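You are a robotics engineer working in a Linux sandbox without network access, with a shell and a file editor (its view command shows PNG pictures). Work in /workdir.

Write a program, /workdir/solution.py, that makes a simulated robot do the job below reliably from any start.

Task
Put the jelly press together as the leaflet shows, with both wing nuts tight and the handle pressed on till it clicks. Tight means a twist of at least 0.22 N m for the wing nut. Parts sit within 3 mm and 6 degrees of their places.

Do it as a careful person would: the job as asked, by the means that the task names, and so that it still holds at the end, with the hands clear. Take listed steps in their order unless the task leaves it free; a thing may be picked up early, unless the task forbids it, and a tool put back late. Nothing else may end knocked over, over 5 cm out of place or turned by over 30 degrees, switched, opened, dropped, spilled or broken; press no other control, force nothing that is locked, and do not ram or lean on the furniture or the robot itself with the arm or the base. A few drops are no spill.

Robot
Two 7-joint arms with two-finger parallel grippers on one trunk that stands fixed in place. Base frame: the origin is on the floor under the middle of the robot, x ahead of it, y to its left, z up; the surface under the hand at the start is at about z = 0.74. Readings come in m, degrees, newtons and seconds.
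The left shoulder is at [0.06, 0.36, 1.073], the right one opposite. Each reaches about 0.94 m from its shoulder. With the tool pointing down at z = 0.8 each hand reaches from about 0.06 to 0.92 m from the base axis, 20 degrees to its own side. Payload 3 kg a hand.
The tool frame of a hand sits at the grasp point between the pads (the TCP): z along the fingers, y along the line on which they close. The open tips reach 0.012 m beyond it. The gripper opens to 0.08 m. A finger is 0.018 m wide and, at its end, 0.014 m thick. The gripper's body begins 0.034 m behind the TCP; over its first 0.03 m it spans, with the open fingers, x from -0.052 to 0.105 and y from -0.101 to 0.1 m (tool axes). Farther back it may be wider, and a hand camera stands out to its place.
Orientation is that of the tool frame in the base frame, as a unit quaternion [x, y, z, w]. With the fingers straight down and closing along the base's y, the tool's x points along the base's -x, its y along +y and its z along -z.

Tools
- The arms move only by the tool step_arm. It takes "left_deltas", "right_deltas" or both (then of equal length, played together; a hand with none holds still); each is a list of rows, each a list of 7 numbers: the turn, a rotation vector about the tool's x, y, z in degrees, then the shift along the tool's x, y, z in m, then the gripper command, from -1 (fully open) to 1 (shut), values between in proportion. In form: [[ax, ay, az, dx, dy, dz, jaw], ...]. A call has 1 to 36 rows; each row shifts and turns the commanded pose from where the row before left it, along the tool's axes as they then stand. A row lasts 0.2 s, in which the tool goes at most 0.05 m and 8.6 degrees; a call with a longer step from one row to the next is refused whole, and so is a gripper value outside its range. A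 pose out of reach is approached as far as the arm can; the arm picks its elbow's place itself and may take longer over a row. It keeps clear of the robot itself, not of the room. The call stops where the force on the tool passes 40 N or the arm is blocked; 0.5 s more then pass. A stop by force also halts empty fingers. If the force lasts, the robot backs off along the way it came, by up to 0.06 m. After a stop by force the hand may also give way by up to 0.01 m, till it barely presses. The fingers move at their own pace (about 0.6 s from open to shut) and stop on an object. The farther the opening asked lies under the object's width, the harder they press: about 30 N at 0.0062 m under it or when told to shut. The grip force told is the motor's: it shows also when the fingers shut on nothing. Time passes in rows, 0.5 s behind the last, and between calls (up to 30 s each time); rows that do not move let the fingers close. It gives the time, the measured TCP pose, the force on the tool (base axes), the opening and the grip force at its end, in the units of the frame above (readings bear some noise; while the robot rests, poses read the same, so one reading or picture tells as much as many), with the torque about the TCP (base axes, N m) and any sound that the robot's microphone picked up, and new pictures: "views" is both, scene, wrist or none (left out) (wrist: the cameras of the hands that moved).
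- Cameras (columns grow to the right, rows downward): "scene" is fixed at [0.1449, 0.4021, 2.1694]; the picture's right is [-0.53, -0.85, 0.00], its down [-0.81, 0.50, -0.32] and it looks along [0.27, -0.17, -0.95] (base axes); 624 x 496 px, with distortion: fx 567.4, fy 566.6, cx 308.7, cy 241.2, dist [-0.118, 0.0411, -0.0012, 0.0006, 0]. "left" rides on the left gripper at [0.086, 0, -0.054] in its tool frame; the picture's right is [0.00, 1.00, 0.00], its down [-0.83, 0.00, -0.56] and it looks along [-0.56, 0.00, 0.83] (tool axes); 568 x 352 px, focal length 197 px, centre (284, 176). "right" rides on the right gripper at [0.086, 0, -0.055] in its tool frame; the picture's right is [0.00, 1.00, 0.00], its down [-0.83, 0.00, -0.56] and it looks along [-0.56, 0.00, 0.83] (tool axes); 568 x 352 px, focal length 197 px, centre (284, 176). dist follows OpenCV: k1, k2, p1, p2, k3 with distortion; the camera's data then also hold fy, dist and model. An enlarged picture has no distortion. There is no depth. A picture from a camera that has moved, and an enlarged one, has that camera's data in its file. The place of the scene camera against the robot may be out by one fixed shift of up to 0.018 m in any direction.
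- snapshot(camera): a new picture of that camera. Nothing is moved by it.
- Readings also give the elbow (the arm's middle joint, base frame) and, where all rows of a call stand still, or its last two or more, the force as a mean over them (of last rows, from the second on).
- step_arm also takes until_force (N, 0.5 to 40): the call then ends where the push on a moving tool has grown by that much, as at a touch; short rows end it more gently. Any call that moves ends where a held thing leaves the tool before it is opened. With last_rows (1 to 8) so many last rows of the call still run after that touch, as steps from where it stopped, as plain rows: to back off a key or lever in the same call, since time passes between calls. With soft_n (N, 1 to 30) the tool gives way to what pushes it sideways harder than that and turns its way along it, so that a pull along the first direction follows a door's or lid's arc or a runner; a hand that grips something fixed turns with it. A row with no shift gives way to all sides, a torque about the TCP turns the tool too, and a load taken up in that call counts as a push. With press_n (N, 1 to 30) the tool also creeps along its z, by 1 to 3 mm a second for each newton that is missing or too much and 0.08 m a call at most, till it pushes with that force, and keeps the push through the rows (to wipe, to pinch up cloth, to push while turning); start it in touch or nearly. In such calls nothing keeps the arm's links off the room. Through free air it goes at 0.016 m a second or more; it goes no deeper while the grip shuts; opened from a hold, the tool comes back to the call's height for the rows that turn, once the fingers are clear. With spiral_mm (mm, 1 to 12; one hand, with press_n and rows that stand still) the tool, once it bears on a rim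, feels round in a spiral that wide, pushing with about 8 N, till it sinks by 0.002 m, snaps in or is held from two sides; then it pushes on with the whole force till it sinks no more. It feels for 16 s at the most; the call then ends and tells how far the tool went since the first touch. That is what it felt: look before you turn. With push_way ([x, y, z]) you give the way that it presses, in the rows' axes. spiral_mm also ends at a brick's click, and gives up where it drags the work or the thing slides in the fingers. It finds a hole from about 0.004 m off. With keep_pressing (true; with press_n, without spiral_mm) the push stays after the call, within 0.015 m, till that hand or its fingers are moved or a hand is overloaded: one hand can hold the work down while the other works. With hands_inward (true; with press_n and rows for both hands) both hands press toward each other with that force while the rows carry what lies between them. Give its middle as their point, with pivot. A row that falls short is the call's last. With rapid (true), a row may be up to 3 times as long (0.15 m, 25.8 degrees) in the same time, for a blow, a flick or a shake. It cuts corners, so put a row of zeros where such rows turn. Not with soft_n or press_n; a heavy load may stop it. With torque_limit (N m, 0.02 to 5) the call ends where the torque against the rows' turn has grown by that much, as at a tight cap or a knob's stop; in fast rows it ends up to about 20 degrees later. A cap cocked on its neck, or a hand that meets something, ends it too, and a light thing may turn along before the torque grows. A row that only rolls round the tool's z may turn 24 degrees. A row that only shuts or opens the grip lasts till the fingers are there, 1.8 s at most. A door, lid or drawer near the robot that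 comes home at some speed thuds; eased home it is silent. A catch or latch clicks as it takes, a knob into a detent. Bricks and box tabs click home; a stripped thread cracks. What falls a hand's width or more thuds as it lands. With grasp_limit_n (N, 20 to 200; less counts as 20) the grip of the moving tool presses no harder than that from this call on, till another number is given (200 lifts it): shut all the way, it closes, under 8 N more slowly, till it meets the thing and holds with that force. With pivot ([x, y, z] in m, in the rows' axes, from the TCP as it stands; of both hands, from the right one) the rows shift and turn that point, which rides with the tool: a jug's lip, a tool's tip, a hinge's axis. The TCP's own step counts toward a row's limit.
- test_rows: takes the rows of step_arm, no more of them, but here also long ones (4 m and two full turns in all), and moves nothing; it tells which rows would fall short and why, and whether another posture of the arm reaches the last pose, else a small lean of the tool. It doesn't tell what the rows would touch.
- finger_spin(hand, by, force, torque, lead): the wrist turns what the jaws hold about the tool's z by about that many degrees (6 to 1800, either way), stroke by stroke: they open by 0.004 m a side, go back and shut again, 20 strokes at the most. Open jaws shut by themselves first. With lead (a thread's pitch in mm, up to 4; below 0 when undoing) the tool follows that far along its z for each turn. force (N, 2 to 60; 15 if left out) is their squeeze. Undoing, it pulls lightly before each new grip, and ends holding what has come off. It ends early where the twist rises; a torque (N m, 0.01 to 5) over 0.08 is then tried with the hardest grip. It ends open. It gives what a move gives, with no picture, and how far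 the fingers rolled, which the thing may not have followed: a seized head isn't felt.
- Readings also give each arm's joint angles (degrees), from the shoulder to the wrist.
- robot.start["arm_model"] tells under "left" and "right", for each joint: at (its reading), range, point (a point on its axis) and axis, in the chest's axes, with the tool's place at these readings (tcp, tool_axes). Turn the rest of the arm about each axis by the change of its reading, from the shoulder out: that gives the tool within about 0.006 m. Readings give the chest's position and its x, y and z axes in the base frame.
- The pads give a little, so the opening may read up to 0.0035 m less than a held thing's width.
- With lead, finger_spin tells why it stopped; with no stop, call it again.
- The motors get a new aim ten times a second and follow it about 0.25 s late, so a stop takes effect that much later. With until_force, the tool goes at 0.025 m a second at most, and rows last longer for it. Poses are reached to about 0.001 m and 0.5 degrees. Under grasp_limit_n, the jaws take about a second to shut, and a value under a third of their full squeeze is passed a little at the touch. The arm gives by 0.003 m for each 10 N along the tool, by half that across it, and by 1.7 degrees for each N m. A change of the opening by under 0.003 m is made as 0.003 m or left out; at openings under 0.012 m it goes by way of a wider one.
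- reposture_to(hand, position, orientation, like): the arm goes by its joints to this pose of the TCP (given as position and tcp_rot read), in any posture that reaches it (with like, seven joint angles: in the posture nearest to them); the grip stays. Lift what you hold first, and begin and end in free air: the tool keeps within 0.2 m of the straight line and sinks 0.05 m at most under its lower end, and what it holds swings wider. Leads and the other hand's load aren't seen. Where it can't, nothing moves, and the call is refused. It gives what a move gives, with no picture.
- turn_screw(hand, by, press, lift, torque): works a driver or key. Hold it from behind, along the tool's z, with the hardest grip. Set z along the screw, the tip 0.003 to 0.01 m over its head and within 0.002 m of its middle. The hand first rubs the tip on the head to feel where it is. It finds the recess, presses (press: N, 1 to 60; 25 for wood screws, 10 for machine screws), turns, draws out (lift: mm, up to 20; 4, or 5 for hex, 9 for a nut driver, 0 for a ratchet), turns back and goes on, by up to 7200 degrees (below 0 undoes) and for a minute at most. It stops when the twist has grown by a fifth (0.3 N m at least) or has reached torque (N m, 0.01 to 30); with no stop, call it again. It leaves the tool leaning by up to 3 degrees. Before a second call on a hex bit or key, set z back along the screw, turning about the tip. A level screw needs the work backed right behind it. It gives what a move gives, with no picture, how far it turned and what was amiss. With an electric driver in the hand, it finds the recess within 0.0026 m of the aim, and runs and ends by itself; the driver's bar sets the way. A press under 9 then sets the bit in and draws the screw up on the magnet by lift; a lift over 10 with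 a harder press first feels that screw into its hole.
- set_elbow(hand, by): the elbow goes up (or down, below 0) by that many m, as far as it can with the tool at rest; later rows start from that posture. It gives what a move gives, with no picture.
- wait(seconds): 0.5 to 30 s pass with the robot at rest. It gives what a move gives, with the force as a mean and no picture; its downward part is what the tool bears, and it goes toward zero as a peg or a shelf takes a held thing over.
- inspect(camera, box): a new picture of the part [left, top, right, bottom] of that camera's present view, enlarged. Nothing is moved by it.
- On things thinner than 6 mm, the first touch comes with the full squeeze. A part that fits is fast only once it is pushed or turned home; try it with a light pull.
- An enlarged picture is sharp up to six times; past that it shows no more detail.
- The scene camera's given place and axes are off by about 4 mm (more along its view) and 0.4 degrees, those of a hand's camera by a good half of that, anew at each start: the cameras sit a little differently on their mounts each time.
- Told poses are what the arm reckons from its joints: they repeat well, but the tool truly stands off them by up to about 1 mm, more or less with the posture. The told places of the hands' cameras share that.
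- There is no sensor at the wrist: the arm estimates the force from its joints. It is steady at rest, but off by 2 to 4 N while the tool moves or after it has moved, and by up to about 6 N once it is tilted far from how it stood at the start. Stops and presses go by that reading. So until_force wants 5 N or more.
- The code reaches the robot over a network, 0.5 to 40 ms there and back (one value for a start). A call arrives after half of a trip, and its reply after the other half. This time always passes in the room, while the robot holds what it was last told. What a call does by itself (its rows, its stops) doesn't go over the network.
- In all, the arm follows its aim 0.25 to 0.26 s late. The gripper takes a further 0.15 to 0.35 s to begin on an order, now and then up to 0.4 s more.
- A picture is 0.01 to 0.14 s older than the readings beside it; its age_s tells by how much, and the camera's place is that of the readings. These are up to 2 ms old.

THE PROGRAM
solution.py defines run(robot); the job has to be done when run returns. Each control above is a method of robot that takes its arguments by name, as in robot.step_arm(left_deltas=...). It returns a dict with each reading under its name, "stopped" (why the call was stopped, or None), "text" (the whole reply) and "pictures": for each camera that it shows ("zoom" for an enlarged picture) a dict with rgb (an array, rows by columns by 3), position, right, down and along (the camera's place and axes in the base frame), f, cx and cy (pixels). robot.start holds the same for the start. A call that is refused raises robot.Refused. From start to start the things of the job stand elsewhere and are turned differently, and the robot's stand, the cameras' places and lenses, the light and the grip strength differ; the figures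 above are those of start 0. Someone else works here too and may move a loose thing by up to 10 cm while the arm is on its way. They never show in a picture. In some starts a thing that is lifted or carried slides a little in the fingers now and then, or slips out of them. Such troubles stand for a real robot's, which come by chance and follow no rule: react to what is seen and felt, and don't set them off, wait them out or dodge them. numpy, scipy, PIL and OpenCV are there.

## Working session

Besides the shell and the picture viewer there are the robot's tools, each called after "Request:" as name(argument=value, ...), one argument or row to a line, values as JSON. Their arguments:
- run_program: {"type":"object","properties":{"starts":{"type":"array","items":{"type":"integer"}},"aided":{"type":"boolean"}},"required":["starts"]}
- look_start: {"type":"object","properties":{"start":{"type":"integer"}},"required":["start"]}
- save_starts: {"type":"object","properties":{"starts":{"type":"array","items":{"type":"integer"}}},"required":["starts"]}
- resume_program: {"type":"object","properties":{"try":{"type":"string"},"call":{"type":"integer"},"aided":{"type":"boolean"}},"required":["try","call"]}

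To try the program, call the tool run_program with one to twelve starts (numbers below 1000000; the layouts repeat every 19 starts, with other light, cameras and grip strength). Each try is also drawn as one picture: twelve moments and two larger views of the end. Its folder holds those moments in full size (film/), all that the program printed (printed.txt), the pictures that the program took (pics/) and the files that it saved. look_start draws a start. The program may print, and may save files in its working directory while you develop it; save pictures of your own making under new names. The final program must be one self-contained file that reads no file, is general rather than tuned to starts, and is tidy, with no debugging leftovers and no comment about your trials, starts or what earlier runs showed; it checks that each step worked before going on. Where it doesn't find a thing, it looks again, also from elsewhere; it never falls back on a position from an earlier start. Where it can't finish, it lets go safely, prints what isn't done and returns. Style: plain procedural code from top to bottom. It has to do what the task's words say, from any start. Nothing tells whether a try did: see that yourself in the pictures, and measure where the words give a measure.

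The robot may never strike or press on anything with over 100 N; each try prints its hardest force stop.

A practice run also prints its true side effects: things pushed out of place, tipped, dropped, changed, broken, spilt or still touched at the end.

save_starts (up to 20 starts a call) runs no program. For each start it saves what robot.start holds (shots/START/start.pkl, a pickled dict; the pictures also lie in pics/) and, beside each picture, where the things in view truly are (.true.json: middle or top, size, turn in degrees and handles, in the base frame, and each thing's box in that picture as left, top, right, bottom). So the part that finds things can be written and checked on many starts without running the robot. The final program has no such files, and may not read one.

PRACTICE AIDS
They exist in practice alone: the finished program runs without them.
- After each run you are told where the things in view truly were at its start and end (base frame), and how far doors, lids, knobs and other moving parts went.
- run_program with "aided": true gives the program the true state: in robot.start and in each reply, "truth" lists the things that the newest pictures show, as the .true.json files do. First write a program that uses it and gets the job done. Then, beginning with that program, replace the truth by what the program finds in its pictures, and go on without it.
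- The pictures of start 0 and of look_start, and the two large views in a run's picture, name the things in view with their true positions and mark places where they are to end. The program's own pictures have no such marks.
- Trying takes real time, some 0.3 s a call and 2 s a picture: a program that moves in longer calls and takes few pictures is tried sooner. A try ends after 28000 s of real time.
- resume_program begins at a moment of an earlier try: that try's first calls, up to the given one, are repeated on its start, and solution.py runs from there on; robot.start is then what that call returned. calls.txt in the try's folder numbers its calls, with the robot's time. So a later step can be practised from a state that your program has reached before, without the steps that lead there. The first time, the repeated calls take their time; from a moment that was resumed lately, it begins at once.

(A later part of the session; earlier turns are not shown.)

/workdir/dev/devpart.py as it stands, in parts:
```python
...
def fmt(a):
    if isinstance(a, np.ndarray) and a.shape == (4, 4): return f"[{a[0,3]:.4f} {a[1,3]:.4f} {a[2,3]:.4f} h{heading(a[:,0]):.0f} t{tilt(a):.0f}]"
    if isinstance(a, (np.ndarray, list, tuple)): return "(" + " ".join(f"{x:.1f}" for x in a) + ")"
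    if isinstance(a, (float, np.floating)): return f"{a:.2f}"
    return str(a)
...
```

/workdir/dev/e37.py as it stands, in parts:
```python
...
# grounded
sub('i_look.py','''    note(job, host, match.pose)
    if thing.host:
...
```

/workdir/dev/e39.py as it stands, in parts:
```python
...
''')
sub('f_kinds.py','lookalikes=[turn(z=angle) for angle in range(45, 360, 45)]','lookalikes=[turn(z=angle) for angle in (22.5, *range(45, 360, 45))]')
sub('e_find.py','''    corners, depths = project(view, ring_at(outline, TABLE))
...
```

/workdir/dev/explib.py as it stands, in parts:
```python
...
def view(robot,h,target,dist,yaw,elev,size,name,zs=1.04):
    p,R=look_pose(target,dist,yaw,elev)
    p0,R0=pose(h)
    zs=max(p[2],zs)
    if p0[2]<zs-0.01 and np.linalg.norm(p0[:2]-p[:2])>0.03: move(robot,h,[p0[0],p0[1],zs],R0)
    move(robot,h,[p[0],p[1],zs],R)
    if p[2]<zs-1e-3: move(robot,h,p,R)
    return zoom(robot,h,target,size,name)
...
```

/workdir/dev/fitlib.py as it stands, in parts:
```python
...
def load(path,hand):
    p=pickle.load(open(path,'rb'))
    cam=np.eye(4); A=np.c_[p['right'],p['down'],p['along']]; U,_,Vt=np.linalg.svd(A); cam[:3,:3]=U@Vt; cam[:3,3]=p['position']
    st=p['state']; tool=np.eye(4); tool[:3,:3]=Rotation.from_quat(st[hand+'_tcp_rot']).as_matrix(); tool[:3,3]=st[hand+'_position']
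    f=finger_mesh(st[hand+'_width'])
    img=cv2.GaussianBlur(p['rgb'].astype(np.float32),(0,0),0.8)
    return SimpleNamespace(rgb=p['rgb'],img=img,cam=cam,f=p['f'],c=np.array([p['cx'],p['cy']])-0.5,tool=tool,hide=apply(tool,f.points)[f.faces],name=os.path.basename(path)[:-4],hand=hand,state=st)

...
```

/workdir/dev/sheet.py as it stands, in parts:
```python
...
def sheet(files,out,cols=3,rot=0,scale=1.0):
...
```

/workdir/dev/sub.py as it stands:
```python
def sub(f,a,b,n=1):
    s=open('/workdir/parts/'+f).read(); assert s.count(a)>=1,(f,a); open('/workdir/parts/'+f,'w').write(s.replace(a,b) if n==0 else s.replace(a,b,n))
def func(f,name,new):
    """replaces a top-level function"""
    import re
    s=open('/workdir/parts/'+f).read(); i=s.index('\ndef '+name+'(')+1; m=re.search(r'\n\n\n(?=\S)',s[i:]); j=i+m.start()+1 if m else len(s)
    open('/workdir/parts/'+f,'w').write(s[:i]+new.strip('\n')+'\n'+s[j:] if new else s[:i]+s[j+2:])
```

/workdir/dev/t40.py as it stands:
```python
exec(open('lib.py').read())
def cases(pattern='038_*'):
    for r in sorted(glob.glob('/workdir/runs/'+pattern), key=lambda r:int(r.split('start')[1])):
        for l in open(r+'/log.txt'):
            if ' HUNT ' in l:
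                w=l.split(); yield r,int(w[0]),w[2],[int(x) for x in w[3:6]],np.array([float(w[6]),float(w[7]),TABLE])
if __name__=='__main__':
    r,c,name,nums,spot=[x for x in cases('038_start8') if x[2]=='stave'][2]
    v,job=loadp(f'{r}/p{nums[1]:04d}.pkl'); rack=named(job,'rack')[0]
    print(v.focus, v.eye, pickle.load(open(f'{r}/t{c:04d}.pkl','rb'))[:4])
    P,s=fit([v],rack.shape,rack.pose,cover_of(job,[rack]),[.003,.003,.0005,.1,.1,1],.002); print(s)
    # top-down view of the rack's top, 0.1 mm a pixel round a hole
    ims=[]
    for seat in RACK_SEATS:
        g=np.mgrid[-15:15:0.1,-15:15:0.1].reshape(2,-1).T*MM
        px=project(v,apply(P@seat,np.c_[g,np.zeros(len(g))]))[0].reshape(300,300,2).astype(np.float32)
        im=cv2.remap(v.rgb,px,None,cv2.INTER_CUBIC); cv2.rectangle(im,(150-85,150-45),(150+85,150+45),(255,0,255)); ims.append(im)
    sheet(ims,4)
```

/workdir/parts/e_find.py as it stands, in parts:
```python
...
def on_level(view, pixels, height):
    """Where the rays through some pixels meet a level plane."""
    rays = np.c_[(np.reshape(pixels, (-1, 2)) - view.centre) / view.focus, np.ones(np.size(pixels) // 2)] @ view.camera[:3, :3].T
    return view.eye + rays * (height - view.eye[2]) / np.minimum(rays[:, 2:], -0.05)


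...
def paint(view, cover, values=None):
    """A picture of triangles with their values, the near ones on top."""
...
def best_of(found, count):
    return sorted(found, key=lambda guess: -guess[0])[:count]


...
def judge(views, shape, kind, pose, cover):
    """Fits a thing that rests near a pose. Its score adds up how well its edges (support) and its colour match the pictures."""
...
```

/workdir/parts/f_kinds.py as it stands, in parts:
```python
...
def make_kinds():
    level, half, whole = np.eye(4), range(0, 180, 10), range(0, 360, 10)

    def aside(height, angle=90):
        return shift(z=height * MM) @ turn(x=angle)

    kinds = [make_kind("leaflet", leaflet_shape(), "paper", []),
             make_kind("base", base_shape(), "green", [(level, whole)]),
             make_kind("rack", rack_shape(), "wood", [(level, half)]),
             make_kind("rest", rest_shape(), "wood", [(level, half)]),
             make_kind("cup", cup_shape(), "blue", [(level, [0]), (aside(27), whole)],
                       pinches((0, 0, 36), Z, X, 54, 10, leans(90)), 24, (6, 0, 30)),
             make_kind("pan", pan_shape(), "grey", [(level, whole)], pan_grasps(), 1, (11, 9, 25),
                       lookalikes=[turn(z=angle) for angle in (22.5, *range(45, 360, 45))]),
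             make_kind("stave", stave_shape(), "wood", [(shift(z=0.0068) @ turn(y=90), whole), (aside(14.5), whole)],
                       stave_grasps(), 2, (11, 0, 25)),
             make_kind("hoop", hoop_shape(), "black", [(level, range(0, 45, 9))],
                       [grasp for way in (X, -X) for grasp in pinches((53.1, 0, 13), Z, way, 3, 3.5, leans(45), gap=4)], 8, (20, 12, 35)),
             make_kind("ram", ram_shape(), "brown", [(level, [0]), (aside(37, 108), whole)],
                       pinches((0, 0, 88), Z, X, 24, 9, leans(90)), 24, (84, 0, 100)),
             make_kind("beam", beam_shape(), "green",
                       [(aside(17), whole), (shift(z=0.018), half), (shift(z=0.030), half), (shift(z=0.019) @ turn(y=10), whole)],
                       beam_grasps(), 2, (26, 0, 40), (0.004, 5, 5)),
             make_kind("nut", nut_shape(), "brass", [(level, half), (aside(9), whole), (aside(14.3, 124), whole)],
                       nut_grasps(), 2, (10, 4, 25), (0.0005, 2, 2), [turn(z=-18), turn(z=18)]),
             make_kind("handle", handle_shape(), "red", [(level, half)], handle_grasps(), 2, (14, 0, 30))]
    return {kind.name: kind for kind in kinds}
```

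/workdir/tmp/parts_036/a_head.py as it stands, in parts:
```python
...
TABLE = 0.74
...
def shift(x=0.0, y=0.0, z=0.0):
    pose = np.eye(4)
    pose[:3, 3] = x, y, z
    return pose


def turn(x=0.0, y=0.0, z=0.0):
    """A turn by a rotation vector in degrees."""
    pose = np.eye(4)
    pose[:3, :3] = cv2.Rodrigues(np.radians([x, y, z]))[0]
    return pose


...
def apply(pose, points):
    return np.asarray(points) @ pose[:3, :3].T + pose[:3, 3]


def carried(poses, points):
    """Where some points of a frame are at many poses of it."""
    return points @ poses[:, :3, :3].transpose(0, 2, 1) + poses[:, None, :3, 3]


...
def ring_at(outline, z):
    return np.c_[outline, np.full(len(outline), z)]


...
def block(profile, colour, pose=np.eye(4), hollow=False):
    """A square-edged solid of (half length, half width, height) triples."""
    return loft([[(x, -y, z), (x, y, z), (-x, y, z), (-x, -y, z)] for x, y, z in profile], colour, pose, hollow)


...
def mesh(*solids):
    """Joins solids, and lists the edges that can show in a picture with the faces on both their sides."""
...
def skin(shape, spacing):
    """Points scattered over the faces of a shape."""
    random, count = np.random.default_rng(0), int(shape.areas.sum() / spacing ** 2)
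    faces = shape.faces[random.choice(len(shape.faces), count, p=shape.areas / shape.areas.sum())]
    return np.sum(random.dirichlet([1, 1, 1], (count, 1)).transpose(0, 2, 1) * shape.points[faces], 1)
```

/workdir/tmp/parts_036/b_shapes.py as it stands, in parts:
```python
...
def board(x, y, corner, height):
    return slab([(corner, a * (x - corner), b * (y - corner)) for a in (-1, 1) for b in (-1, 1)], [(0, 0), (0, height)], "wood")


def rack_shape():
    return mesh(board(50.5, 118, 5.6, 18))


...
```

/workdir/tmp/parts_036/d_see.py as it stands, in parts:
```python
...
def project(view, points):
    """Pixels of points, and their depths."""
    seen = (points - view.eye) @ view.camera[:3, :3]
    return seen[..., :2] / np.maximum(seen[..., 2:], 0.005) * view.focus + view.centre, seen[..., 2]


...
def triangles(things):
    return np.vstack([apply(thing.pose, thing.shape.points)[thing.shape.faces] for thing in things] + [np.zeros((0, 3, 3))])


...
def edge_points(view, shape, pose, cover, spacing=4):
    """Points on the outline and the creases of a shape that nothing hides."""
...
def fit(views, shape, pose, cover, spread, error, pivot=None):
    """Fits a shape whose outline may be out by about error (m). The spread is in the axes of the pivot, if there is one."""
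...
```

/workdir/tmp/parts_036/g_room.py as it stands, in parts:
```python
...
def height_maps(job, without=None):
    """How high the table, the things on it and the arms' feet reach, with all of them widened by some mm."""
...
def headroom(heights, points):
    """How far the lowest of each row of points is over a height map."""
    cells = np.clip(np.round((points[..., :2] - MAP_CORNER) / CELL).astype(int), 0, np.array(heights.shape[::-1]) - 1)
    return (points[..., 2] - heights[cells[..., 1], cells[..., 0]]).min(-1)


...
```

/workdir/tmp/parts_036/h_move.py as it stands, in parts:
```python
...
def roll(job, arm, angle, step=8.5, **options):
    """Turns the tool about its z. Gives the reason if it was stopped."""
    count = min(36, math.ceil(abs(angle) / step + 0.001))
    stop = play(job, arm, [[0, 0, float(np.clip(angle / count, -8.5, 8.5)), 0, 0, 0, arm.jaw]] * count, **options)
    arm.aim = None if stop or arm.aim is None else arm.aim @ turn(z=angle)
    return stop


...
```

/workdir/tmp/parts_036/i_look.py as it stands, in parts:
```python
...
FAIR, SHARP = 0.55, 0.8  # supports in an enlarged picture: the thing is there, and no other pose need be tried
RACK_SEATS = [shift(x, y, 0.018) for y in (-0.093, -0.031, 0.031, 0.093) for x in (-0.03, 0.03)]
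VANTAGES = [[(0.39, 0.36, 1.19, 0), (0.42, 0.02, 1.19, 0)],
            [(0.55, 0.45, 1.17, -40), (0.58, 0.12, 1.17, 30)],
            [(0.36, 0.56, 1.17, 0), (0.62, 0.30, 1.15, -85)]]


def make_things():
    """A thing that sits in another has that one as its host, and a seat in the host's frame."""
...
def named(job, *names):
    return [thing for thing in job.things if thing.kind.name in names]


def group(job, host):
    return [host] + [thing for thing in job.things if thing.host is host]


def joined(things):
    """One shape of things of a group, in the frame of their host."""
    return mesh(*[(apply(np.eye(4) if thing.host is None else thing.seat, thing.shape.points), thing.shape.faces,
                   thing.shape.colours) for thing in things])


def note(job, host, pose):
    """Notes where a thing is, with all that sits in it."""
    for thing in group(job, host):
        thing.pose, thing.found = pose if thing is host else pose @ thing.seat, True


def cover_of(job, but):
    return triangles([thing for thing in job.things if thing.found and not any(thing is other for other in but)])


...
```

View /workdir/tmp/s.png

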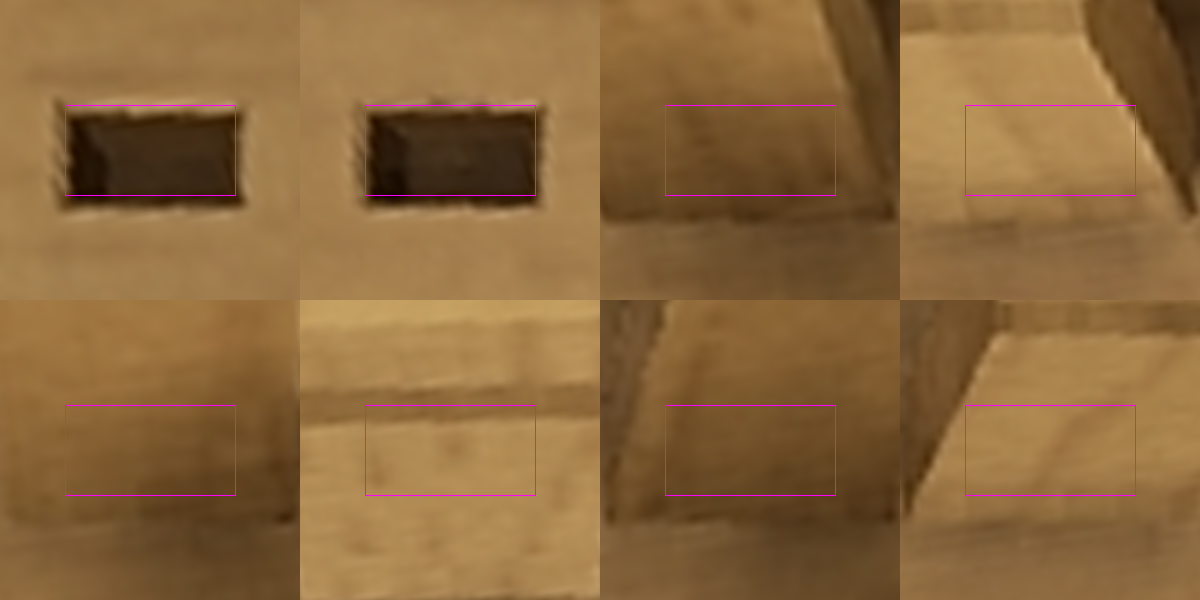

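```bash
cd /workdir/dev; python - <<'E'
from sub import *
func('b_shapes.py','rack_shape','''
RACK_SEATS = [shift(x, y, 0.018) for y in (-0.093, -0.031, 0.031, 0.093) for x in (-0.03, 0.03)]


def rack_shape():
    return mesh(board(50.5, 118, 5.6, 18), *[block([(4.7, 8.8, -1), (4.7, 8.8, 0.05)], "wood", seat) for seat in RACK_SEATS])
''')
sub('i_look.py','RACK_SEATS = [shift(x, y, 0.018) for y in (-0.093, -0.031, 0.031, 0.093) for x in (-0.03, 0.03)]\n','')
E
cat > hunt.py <<'E'
def loose_edges(view, things, outline):
    """For each of eight directions, which pixels are near an edge that runs so and belongs to none of some things."""
    doubled = np.sum((cv2.Sobel(view.smooth, -1, 1, 0) + 1j * cv2.Sobel(view.smooth, -1, 0, 1)) ** 2, 2)
    slope = np.sqrt(np.abs(doubled)) / 8
    strength = np.clip((slope - 3) / 3, 0, 1) * (slope > 0.75 * cv2.dilate(slope, np.ones((3, 3)))) * over_table(view, outline, 0.02)
    strength[paint(view, np.vstack([view.hand, triangles([t for t in things if t.kind.name == "leaflet"])])) > 0] = 0
    known = np.zeros((8, *slope.shape), np.uint8)
    for thing in things:
        points, normals = edge_points(view, thing.shape, thing.pose, triangles([other for other in things if other is not thing]), 1)
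        known[(direction(normals), *project(view, points)[0].round().astype(int).T[::-1])] = 1
    known = np.array([cv2.dilate(known[k] | known[k - 1] | known[k - 7], np.ones((6, 6))) for k in range(8)])
    layers = [strength * np.clip(3 * np.cos(np.angle(doubled) - k * np.pi / 4) - 1.7, 0, 1) * (known[k] == 0) for k in range(8)]
    return np.array([cv2.blur(cv2.dilate(np.float32(layer), np.ones((3, 3))), (3, 3)) for layer in layers])

def direction(normals):
    return np.round(np.arctan2(normals[:, 1], normals[:, 0]) * 8 / np.pi).astype(int) % 8

def over_table(view, outline, margin=0):
    room = np.zeros(view.size[::-1], np.uint8)
    corners, depths = project(view, ring_at(np.vstack(np.linspace(outline, np.roll(outline, 1, 0), 40)), TABLE))
    cv2.fillConvexPoly(room, cv2.convexHull(corners[depths > 0.03].astype(np.int32)), 1)
    return room
E
cat > t41.py <<'E'
__name__='x'; exec(open('t40.py').read()); exec(open('hunt.py').read())
ims=[]
C=[x for x in cases() if x[2]=='stave']
for k in (1,7,8,15,16,23):
    r,c,name,nums,spot=C[k]; J=at_call(os.path.basename(r),c)
    v,job=loadp(f'{r}/p{nums[1]:04d}.pkl')
    t0=time.time(); L=loose_edges(v,[t for t in job.things if t.found],J.outline); print(time.time()-t0)
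    col=np.array([cv2.cvtColor(np.uint8([[[k*22,255,255]]]),cv2.COLOR_HSV2RGB)[0,0] for k in range(8)])
    ims+=[v.rgb,np.uint8(col[L.argmax(0)]*L.max(0)[...,None])]
sheet(ims,4)
E
python t41.py
```

```text
0.04297900199890137
0.04192495346069336
0.04220700263977051
0.05597329139709473
0.07118678092956543
0.03891634941101074
```

View /workdir/tmp/s.png

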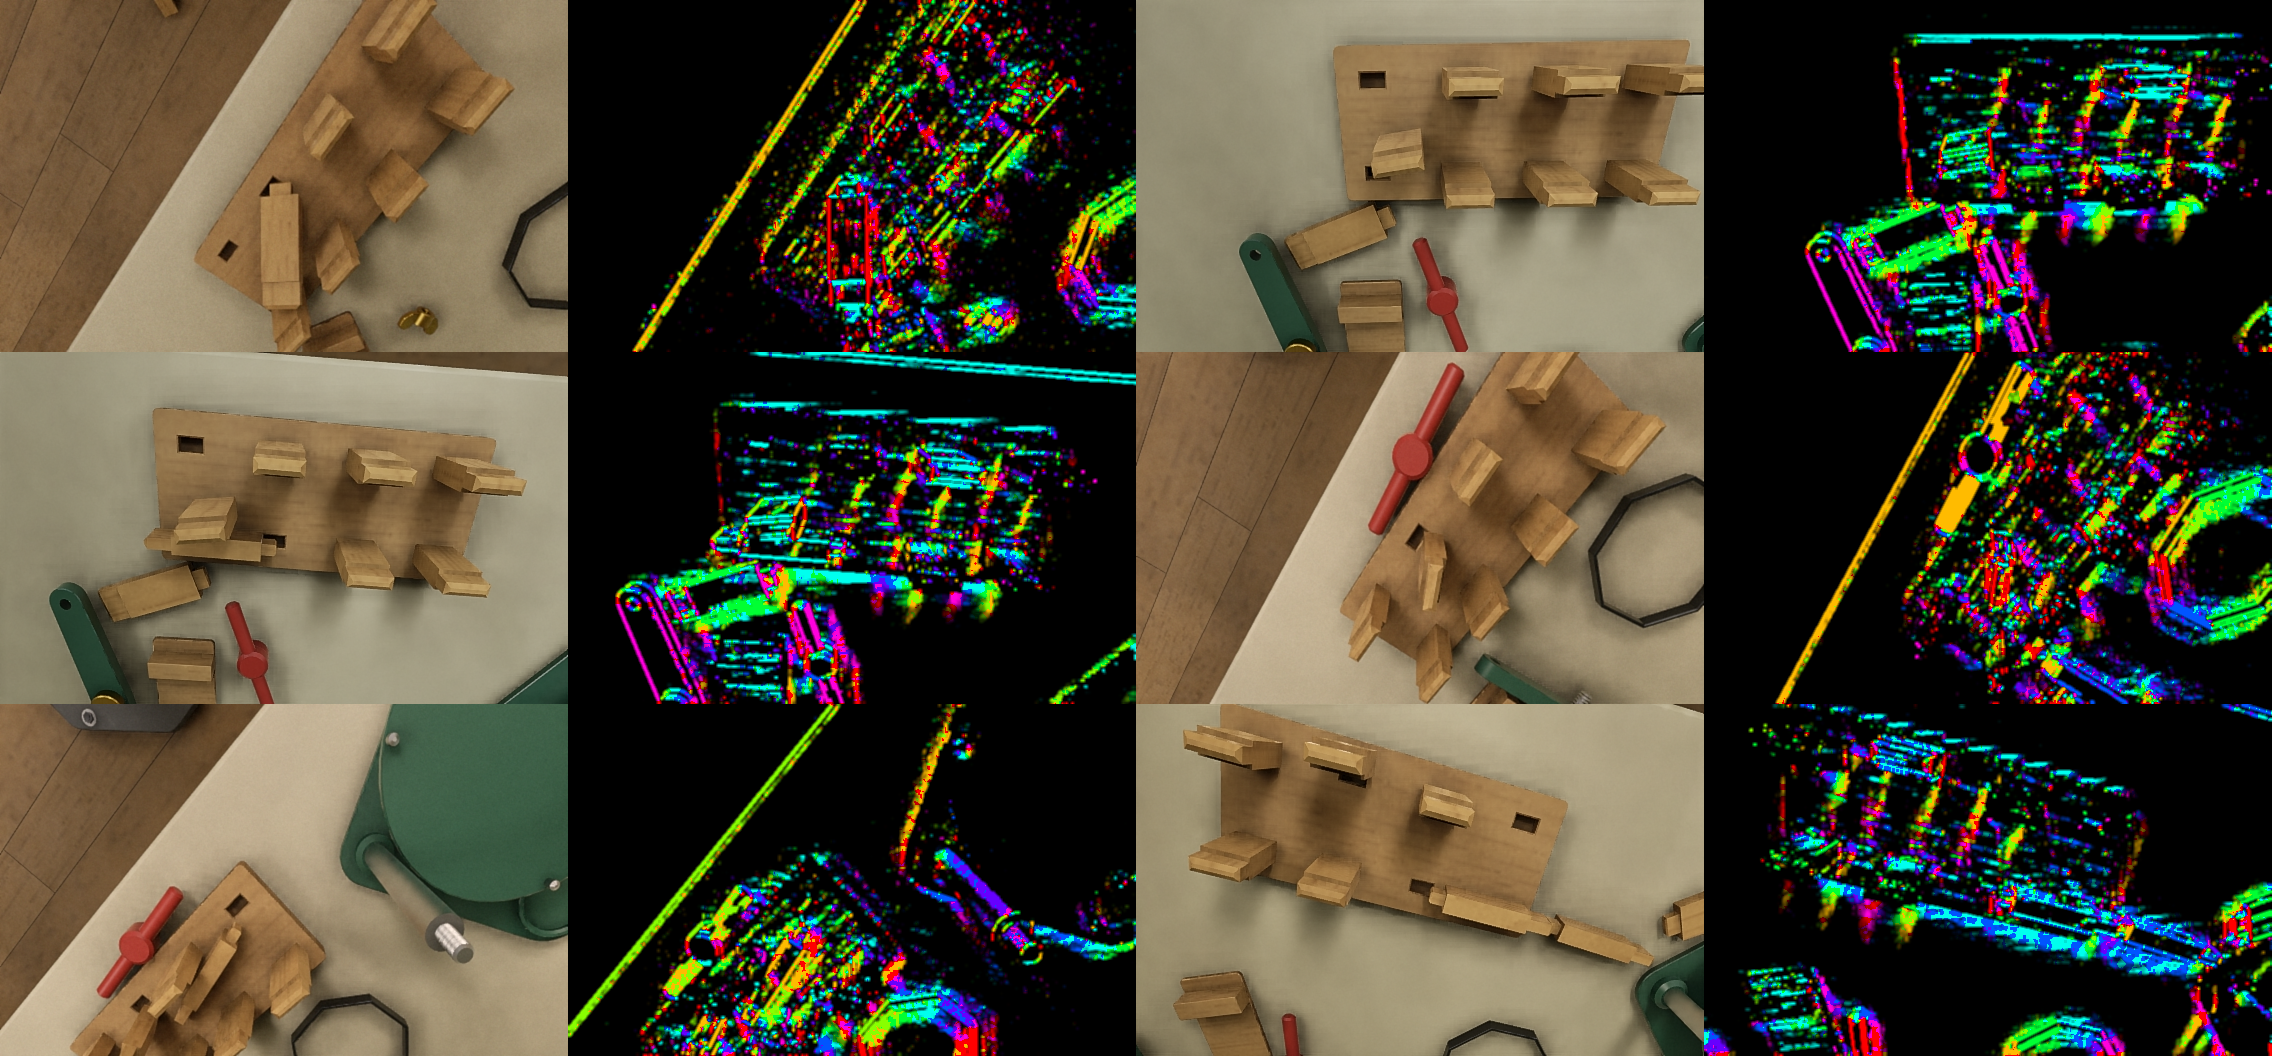

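```bash
cd /workdir/dev; python - <<'E'
s=open('hunt.py').read()
s=s.replace('''    doubled = np.sum((cv2.Sobel(view.smooth, -1, 1, 0) + 1j * cv2.Sobel(view.smooth, -1, 0, 1)) ** 2, 2)
    slope = np.sqrt(np.abs(doubled)) / 8
    strength = np.clip((slope - 3) / 3, 0, 1) * (slope > 0.75 * cv2.dilate(slope, np.ones((3, 3)))) * over_table(view, outline, 0.02)
''','''    logs = np.log(view.smooth + 20)
    fine, coarse = (np.sum((cv2.Sobel(layer, -1, 1, 0) + 1j * cv2.Sobel(layer, -1, 0, 1)) ** 2, 2) / 64
                    for layer in (logs, cv2.GaussianBlur(logs, (0, 0), 2.5)))
    doubled = fine
    slope = np.sqrt(np.abs(fine)) - np.sqrt(np.abs(coarse))
    strength = np.clip((slope - 0.012) / 0.025, 0, 1) * over_table(view, outline, 0.02)
''')
open('hunt.py','w').write(s)
s=open('t41.py').read()
s=s.replace("    t0=time.time()","""    V=[loadp(f'{r}/p{n:04d}.pkl')[0] for n in nums]
    for t in job.things:
        if t.found and not t.host:
            m=judge(V,joined(group(job,t)),t.kind,t.pose,cover_of(job,group(job,t)))
            if m.support>.6: note(job,t,m.pose)
    t0=time.time()""")
open('t41.py','w').write(s)
E
python t41.py
```

```text
0.05384993553161621
0.04244565963745117
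0.04402446746826172
0.05592012405395508
0.06918907165527344
0.03703951835632324
```

View /workdir/tmp/s.png

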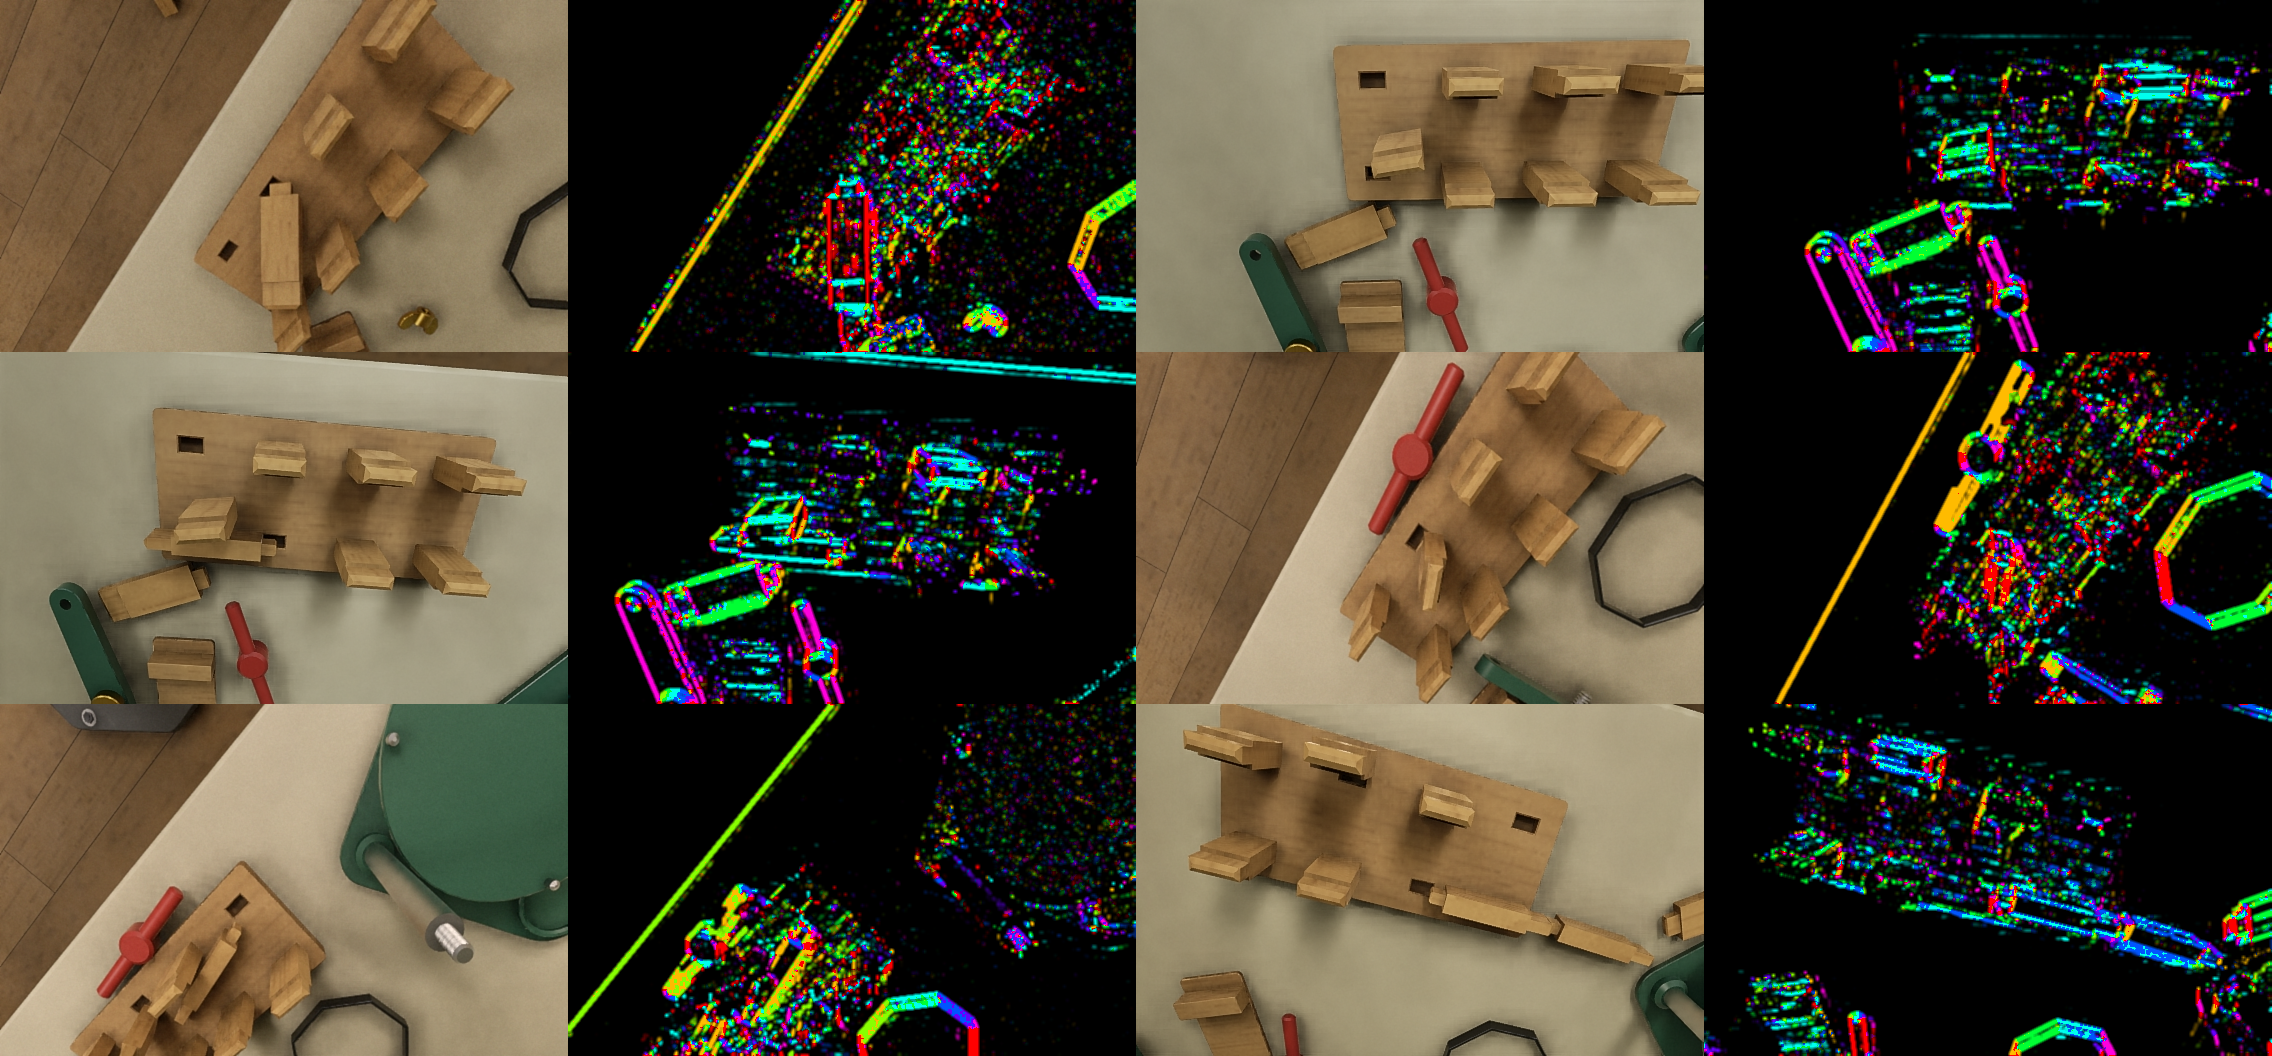

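```bash
cd /workdir/dev; cat > hunt.py <<'E'
SLANTS = np.array([turn(x, y) for x in range(-28, 29, 4) for y in range(-28, 29, 4)])

def direction(normals):
    return np.round(np.arctan2(normals[:, 1], normals[:, 0]) * 8 / np.pi).astype(int) % 8

def over_table(view, outline):
    room = np.zeros(view.size[::-1], np.uint8)
    corners, depths = project(view, ring_at(np.vstack(np.linspace(outline, np.roll(outline, 1, 0), 40)), TABLE))
    cv2.fillConvexPoly(room, cv2.convexHull(corners[depths > 0.03].astype(np.int32)), 1)
    return room

def loose_edges(view, things):
    """For each of eight directions, which pixels are near a sharp edge that runs so and belongs to none of some things."""
    known = np.zeros((8, *view.size[::-1]), np.uint8)
    known[:] = paint(view, np.vstack([view.hand, triangles([thing for thing in things if thing.kind.name == "leaflet"])]))
    for thing in things:
        points, normals = edge_points(view, thing.shape, thing.pose, triangles([other for other in things if other is not thing]), 1)
        known[(direction(normals), *project(view, points)[0].round().astype(int).T[::-1])] = 1
    logs, layers = np.log(view.rgb + np.float32(20)), []
    for k in range(8):
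        across, along = apply(turn(z=-22.5 * k), np.mgrid[-8:9, -8:9, :1].T[0]).transpose(2, 0, 1)[:2]
        kernels = [across * np.exp(-(across / width) ** 2 - (along / 4.5) ** 2) for width in (1.4, 4)]
        fine, coarse = (np.linalg.norm(cv2.filter2D(logs, -1, kernel / np.sum(kernel * across)), axis=2) for kernel in kernels)
        strength = np.clip((fine - coarse - 0.008) / 0.025, 0, 1) * (cv2.dilate(known[k] | known[k - 1] | known[k - 7], np.ones((5, 5))) == 0)
        layers.append(cv2.blur(cv2.dilate(strength, np.ones((2, 2))), (4, 4), anchor=(1, 1)))
    return np.array(layers)

NONE=np.zeros((0,3,3))
def slide_on_edges(view, shape, pose, reach, cover=NONE):
    points, normals = edge_points(view, shape, pose, cover, 5)
    if len(points) < 8: return 0.0, pose
    columns, rows = project(view, points)[0].round().astype(int).T + 40 - reach
    stride = 1 + reach // 10
    votes = np.lib.stride_tricks.sliding_window_view(view.loose, (2 * reach + 1,) * 2, (1, 2))[direction(normals), rows, columns, ::stride, ::stride].sum(0)
    best = np.array(np.unravel_index(votes.argmax(), votes.shape))[::-1] * stride - reach
    middle = project(view, points.mean(0))[0]
    before, after = on_level(view, [middle, middle + best], points[:, 2].mean())
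    return (votes.max() - 0.2 * len(points)) / math.sqrt(len(points)), shift(*(after - before)) @ pose

def laid(pose, points, heights, eye):
    for _ in range(2):
        middle = apply(pose, points).mean(0)
        poses = shift(*middle) @ SLANTS @ shift(*-middle) @ pose
        lifts = -headroom(heights, carried(poses, points))
        best = np.argmin(lifts + 0.012 * np.arccos(SLANTS[:, 2, 2].clip(-1, 1)))
        moved = shift(*(eye - middle) / (eye - middle)[2] * lifts[best])
        result, pose = moved @ poses[best], moved @ pose
    return result

def distinct(found, count, shape):
    kept = []
    ends = shape.points[::max(1, len(shape.points) // 8)]
    for score, pose in best_of(found, 50 * count):
        if len(kept) < count and all(np.abs(apply(pose, ends) - apply(other, ends)).max() > 0.008 for other in kept):
            kept.append(pose)
    return kept

def search_fallen(job, views, thing, spot, hunches=()):
    shape, kind = thing.shape, thing.kind
    known = [other for other in job.things if other.found and other is not thing]
    cover, points, heights = triangles(known), skin(shape, math.sqrt(shape.areas.sum() / 300)), height_maps(job, thing)[0]
    levels = [np.where(heights < TABLE + top, heights, TABLE) for top in (0, 0.035, 0.1)]
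    t0=time.time()
    for view in views:
        view.loose = np.pad(loose_edges(view, known) * over_table(view, job.outline + 0), ((0, 0), (40, 40), (40, 40)))
    seeds = list(hunches)
    for rest, yaws in kind.rests:
        starts = [shift(*spot) @ shift(x, y) @ turn(z=yaw) @ rest for x, y in np.mgrid[-0.12:0.13:0.06, -0.12:0.13:0.06].reshape(2, -1).T for yaw in yaws]
        for view in views[::2]:
            for pose in distinct([slide_on_edges(view, shape, pose, 36) for pose in starts], 8, shape):
                for level in levels:
                    seed = laid(pose, points, level, view.eye)
                    seeds += [slide_on_edges(view, shape, seed @ turn() , 6)[1]]
    t1=time.time()
    score = lambda pose: sum(slide_on_edges(view, shape, pose, 1, cover)[0] for view in views)
    out=[]
    for pose in distinct([(score(pose), pose) for pose in seeds], 8, shape):
        for error in (0.004, 0.002):
            pose, support = fit(views, shape, pose, cover, [0.01, 0.01, 0.006, 8, 8, 8], error)
        n=sum(len(edge_points(view, shape, pose, cover, 5)[0]) for view in views)
        loose=sum((lambda p,nn: view.loose[(direction(nn),*(project(view,p)[0].round().astype(int).T[::-1]+40))].sum())(*edge_points(view, shape, pose, cover, 5)) for view in views)/(n+1)
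        out.append(SimpleNamespace(pose=pose,support=support,score=score(pose),n=n,loose=loose,times=(t1-t0,time.time()-t1)))
    return sorted(out,key=lambda m:-m.score)
E
cat > t42.py <<'E'
__name__='x'; exec(open('t40.py').read()); exec(open('hunt.py').read())
def centre(shape,pose): return apply(pose,(shape.points.min(0)+shape.points.max(0))/2)
import itertools
for s in sys.argv[1:]:
  ims=[]; got={}
  for r,c,name,nums,spot in cases(f'038_start{s}'):
    J=at_call(os.path.basename(r),c); V=[loadp(f'{r}/p{n:04d}.pkl')[0] for n in nums]
    new=[k for k,t in enumerate(J.things) if t.pose is None and k not in got and t.kind.name==name]
    if not new: continue
    for k,p in got.items():
        if p is not None: J.things[k].pose,J.things[k].found=p,True
    thing=J.things[new[0]]; got[new[0]]=None
    for t in J.things:
        if t.found and not t.host and np.linalg.norm(t.pose[:2,3]-spot[:2])<.25:
            m=judge(V,joined(group(J,t)),t.kind,t.pose,cover_of(J,group(J,t)))
            if m.support>.6: note(J,t,m.pose)
    hunches=[]
    if name=='stave':
        seat=named(J,'rack')[0].pose@thing.seat
        hunches=[seat@shift(z=.003)@turn(x,y) for x,y in ((0,0),(12,0),(-12,0),(0,12),(0,-12),(22,0),(-22,0))]
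    M=search_fallen(J,V,thing,spot,hunches)
    T=[np.array(t['centre']) for t in pickle.load(open(f'{r}/t{c:04d}.pkl','rb')) if name in t['name']]
    err=lambda m:min([np.linalg.norm(centre(thing.shape,m.pose)-t)*1000 for t in T]+[999])
    print(s,c,name,'t%.0f+%.0f'%M[0].times,fmt(M[0].pose),' | '.join(f'{m.score:.1f} s{m.support:.2f} l{m.loose:.2f} n{m.n} e{err(m):.0f}' for m in M[:3]),flush=True)
    if err(M[0])<6 or (not T and M[0].support>.75): got[new[0]]=M[0].pose
    V[1].name=f'{s}:{c} {name}'; ims.append(draw(V[1],[(thing.shape,M[0].pose)],1,cover_of(J,[thing]),f'{M[0].score:.1f} {M[0].support:.2f} e{err(M[0]):.0f}'))
  sheet(ims,4,f'/workdir/tmp/h{s}.png')
E
python - <<'E'
from sub import *
sub('f_kinds.py','''[(level, [0]), (aside(27), whole)],''','''[(level, [0]), (aside(27), whole), (aside(46, 180), [0])],''')
sub('f_kinds.py','''(aside(14.5), whole)],
''','''(aside(14.5), whole), (aside(11, 0), half)],
''')
sub('f_kinds.py','''"red", [(level, half)], handle''','''"red", [(level, half), (aside(14), whole), (aside(28, 180), half)], handle''')
E
(OMP_NUM_THREADS=1 timeout 550 python t42.py 0 > ../tmp/o0.txt 2>&1 &) ; OMP_NUM_THREADS=1 timeout 550 python t42.py 3 ; cat ../tmp/o0.txt
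```

```text
3 42 handle t4+1 [0.5894 -0.3570 0.7401 h19 t1] 21.8 s0.95 l0.87 n345 e999 | 21.8 s0.95 l0.87 n345 e999 | 21.8 s0.95 l0.88 n343 e999
3 66 nut t4+1 [0.7491 0.0801 0.7475 h-138 t89] 9.4 s0.98 l0.89 n90 e2 | 7.6 s0.70 l0.69 n110 e8 | 7.5 s0.72 l0.69 n102 e8
3 92 nut t4+1 [0.5730 0.5304 0.7541 h-16 t92] 16.0 s0.95 l0.84 n193 e5 | 15.9 s0.94 l0.83 n192 e5 | 15.8 s0.95 l0.83 n195 e5
3 116 cup t4+1 [0.4898 0.2653 0.7390 h2 t1] 32.6 s0.98 l0.92 n664 e1 | 26.8 s0.89 l0.89 n475 e2 | 14.2 s0.61 l0.61 n367 e4
3 140 ram t3+1 [0.7131 0.4055 0.7455 h2 t0] 28.7 s0.92 l0.81 n679 e6 | 2.5 s0.30 l0.25 n402 e43 | 2.5 s0.31 l0.26 n409 e38
3 174 beam t7+3 [0.6311 -0.4855 0.7584 h-167 t0] 37.8 s0.95 l0.81 n1291 e1 | 37.8 s0.95 l0.81 n1290 e1 | 37.6 s0.95 l0.80 n1288 e1
3 195 stave t3+1 [0.5208 -0.4068 0.7462 h-49 t90] 22.8 s0.97 l0.91 n342 e1 | 22.8 s0.97 l0.91 n342 e1 | 22.8 s0.97 l0.91 n342 e1
3 216 stave t3+1 [0.4249 -0.2805 0.7572 h-1 t0] 15.4 s0.92 l0.72 n292 e1 | 15.4 s0.92 l0.72 n292 e1 | 15.4 s0.92 l0.72 n291 e1
3 238 stave t3+1 [0.4602 -0.3860 0.7678 h7 t0] 16.7 s0.84 l0.71 n340 e1 | 16.7 s0.85 l0.71 n340 e1 | 4.8 s0.44 l0.41 n179 e48
3 259 stave t3+2 [0.4844 -0.3524 0.7722 h-1 t90] 15.4 s0.94 l0.73 n273 e0 | 15.4 s0.94 l0.73 n273 e0 | 13.5 s0.82 l0.65 n308 e9
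3 280 stave t4+2 [0.5203 -0.2115 0.7478 h-135 t90] 24.0 s0.97 l0.93 n361 e1 | 24.0 s0.97 l0.93 n361 e1 | 15.6 s0.74 l0.70 n316 e10
0 43 handle t4+1 [0.8405 -0.0376 0.7374 h131 t2] 19.9 s0.81 l0.78 n310 e999 | 19.8 s0.81 l0.78 n310 e999 | 19.8 s0.81 l0.78 n310 e999
0 68 nut t4+2 [0.8219 0.4743 0.7531 h111 t88] 15.6 s0.81 l0.79 n191 e5 | 15.5 s0.80 l0.78 n189 e5 | 15.3 s0.82 l0.78 n190 e5
0 94 nut t4+1 [0.6593 -0.1790 0.7458 h17 t92] 14.8 s0.91 l0.76 n188 e4 | 14.7 s0.90 l0.77 n190 e4 | 10.1 s0.52 l0.58 n214 e7
0 120 cup t4+1 [0.6106 0.2728 0.7449 h1 t0] 31.4 s0.81 l0.83 n689 e5 | 26.2 s0.85 l0.83 n476 e5 | 13.2 s0.56 l0.58 n385 e4
0 141 ram t3+1 [0.5341 0.5524 0.7447 h-2 t0] 26.8 s0.79 l0.71 n695 e5 | 2.2 s0.26 l0.26 n442 e53 | 1.0 s0.25 l0.21 n482 e32
0 164 hoop t2+1 [0.7108 -0.0575 0.7460 h34 t2] 35.1 s0.77 l0.77 n1114 e7 | 35.0 s0.77 l0.78 n1113 e6 | 35.0 s0.78 l0.78 n1115 e7
0 189 beam t7+2 [0.6856 -0.3351 0.7627 h-50 t92] 33.3 s0.76 l0.74 n982 e6 | 33.3 s0.76 l0.74 n980 e6 | 28.5 s0.74 l0.69 n887 e31
0 213 stave t3+1 [0.6088 -0.2701 0.7876 h30 t119] 4.7 s0.40 l0.34 n261 e105 | 4.2 s0.36 l0.39 n143 e131 | 4.0 s0.49 l0.41 n115 e118
0 234 stave t3+1 [0.4874 -0.1772 0.7712 h-25 t57] 21.6 s0.90 l0.78 n371 e6 | 21.6 s0.89 l0.78 n371 e6 | 21.6 s0.89 l0.78 n371 e6
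0 256 stave t3+1 [0.6190 -0.0610 0.7501 h-159 t77] 21.5 s0.83 l0.81 n353 e4 | 21.4 s0.82 l0.81 n352 e4 | 21.4 s0.82 l0.81 n352 e4
0 277 stave t4+2 [0.5603 -0.1756 0.7653 h-151 t104] 22.0 s0.89 l0.80 n375 e3 | 22.0 s0.89 l0.80 n375 e3 | 21.9 s0.89 l0.80 n373 e2
```

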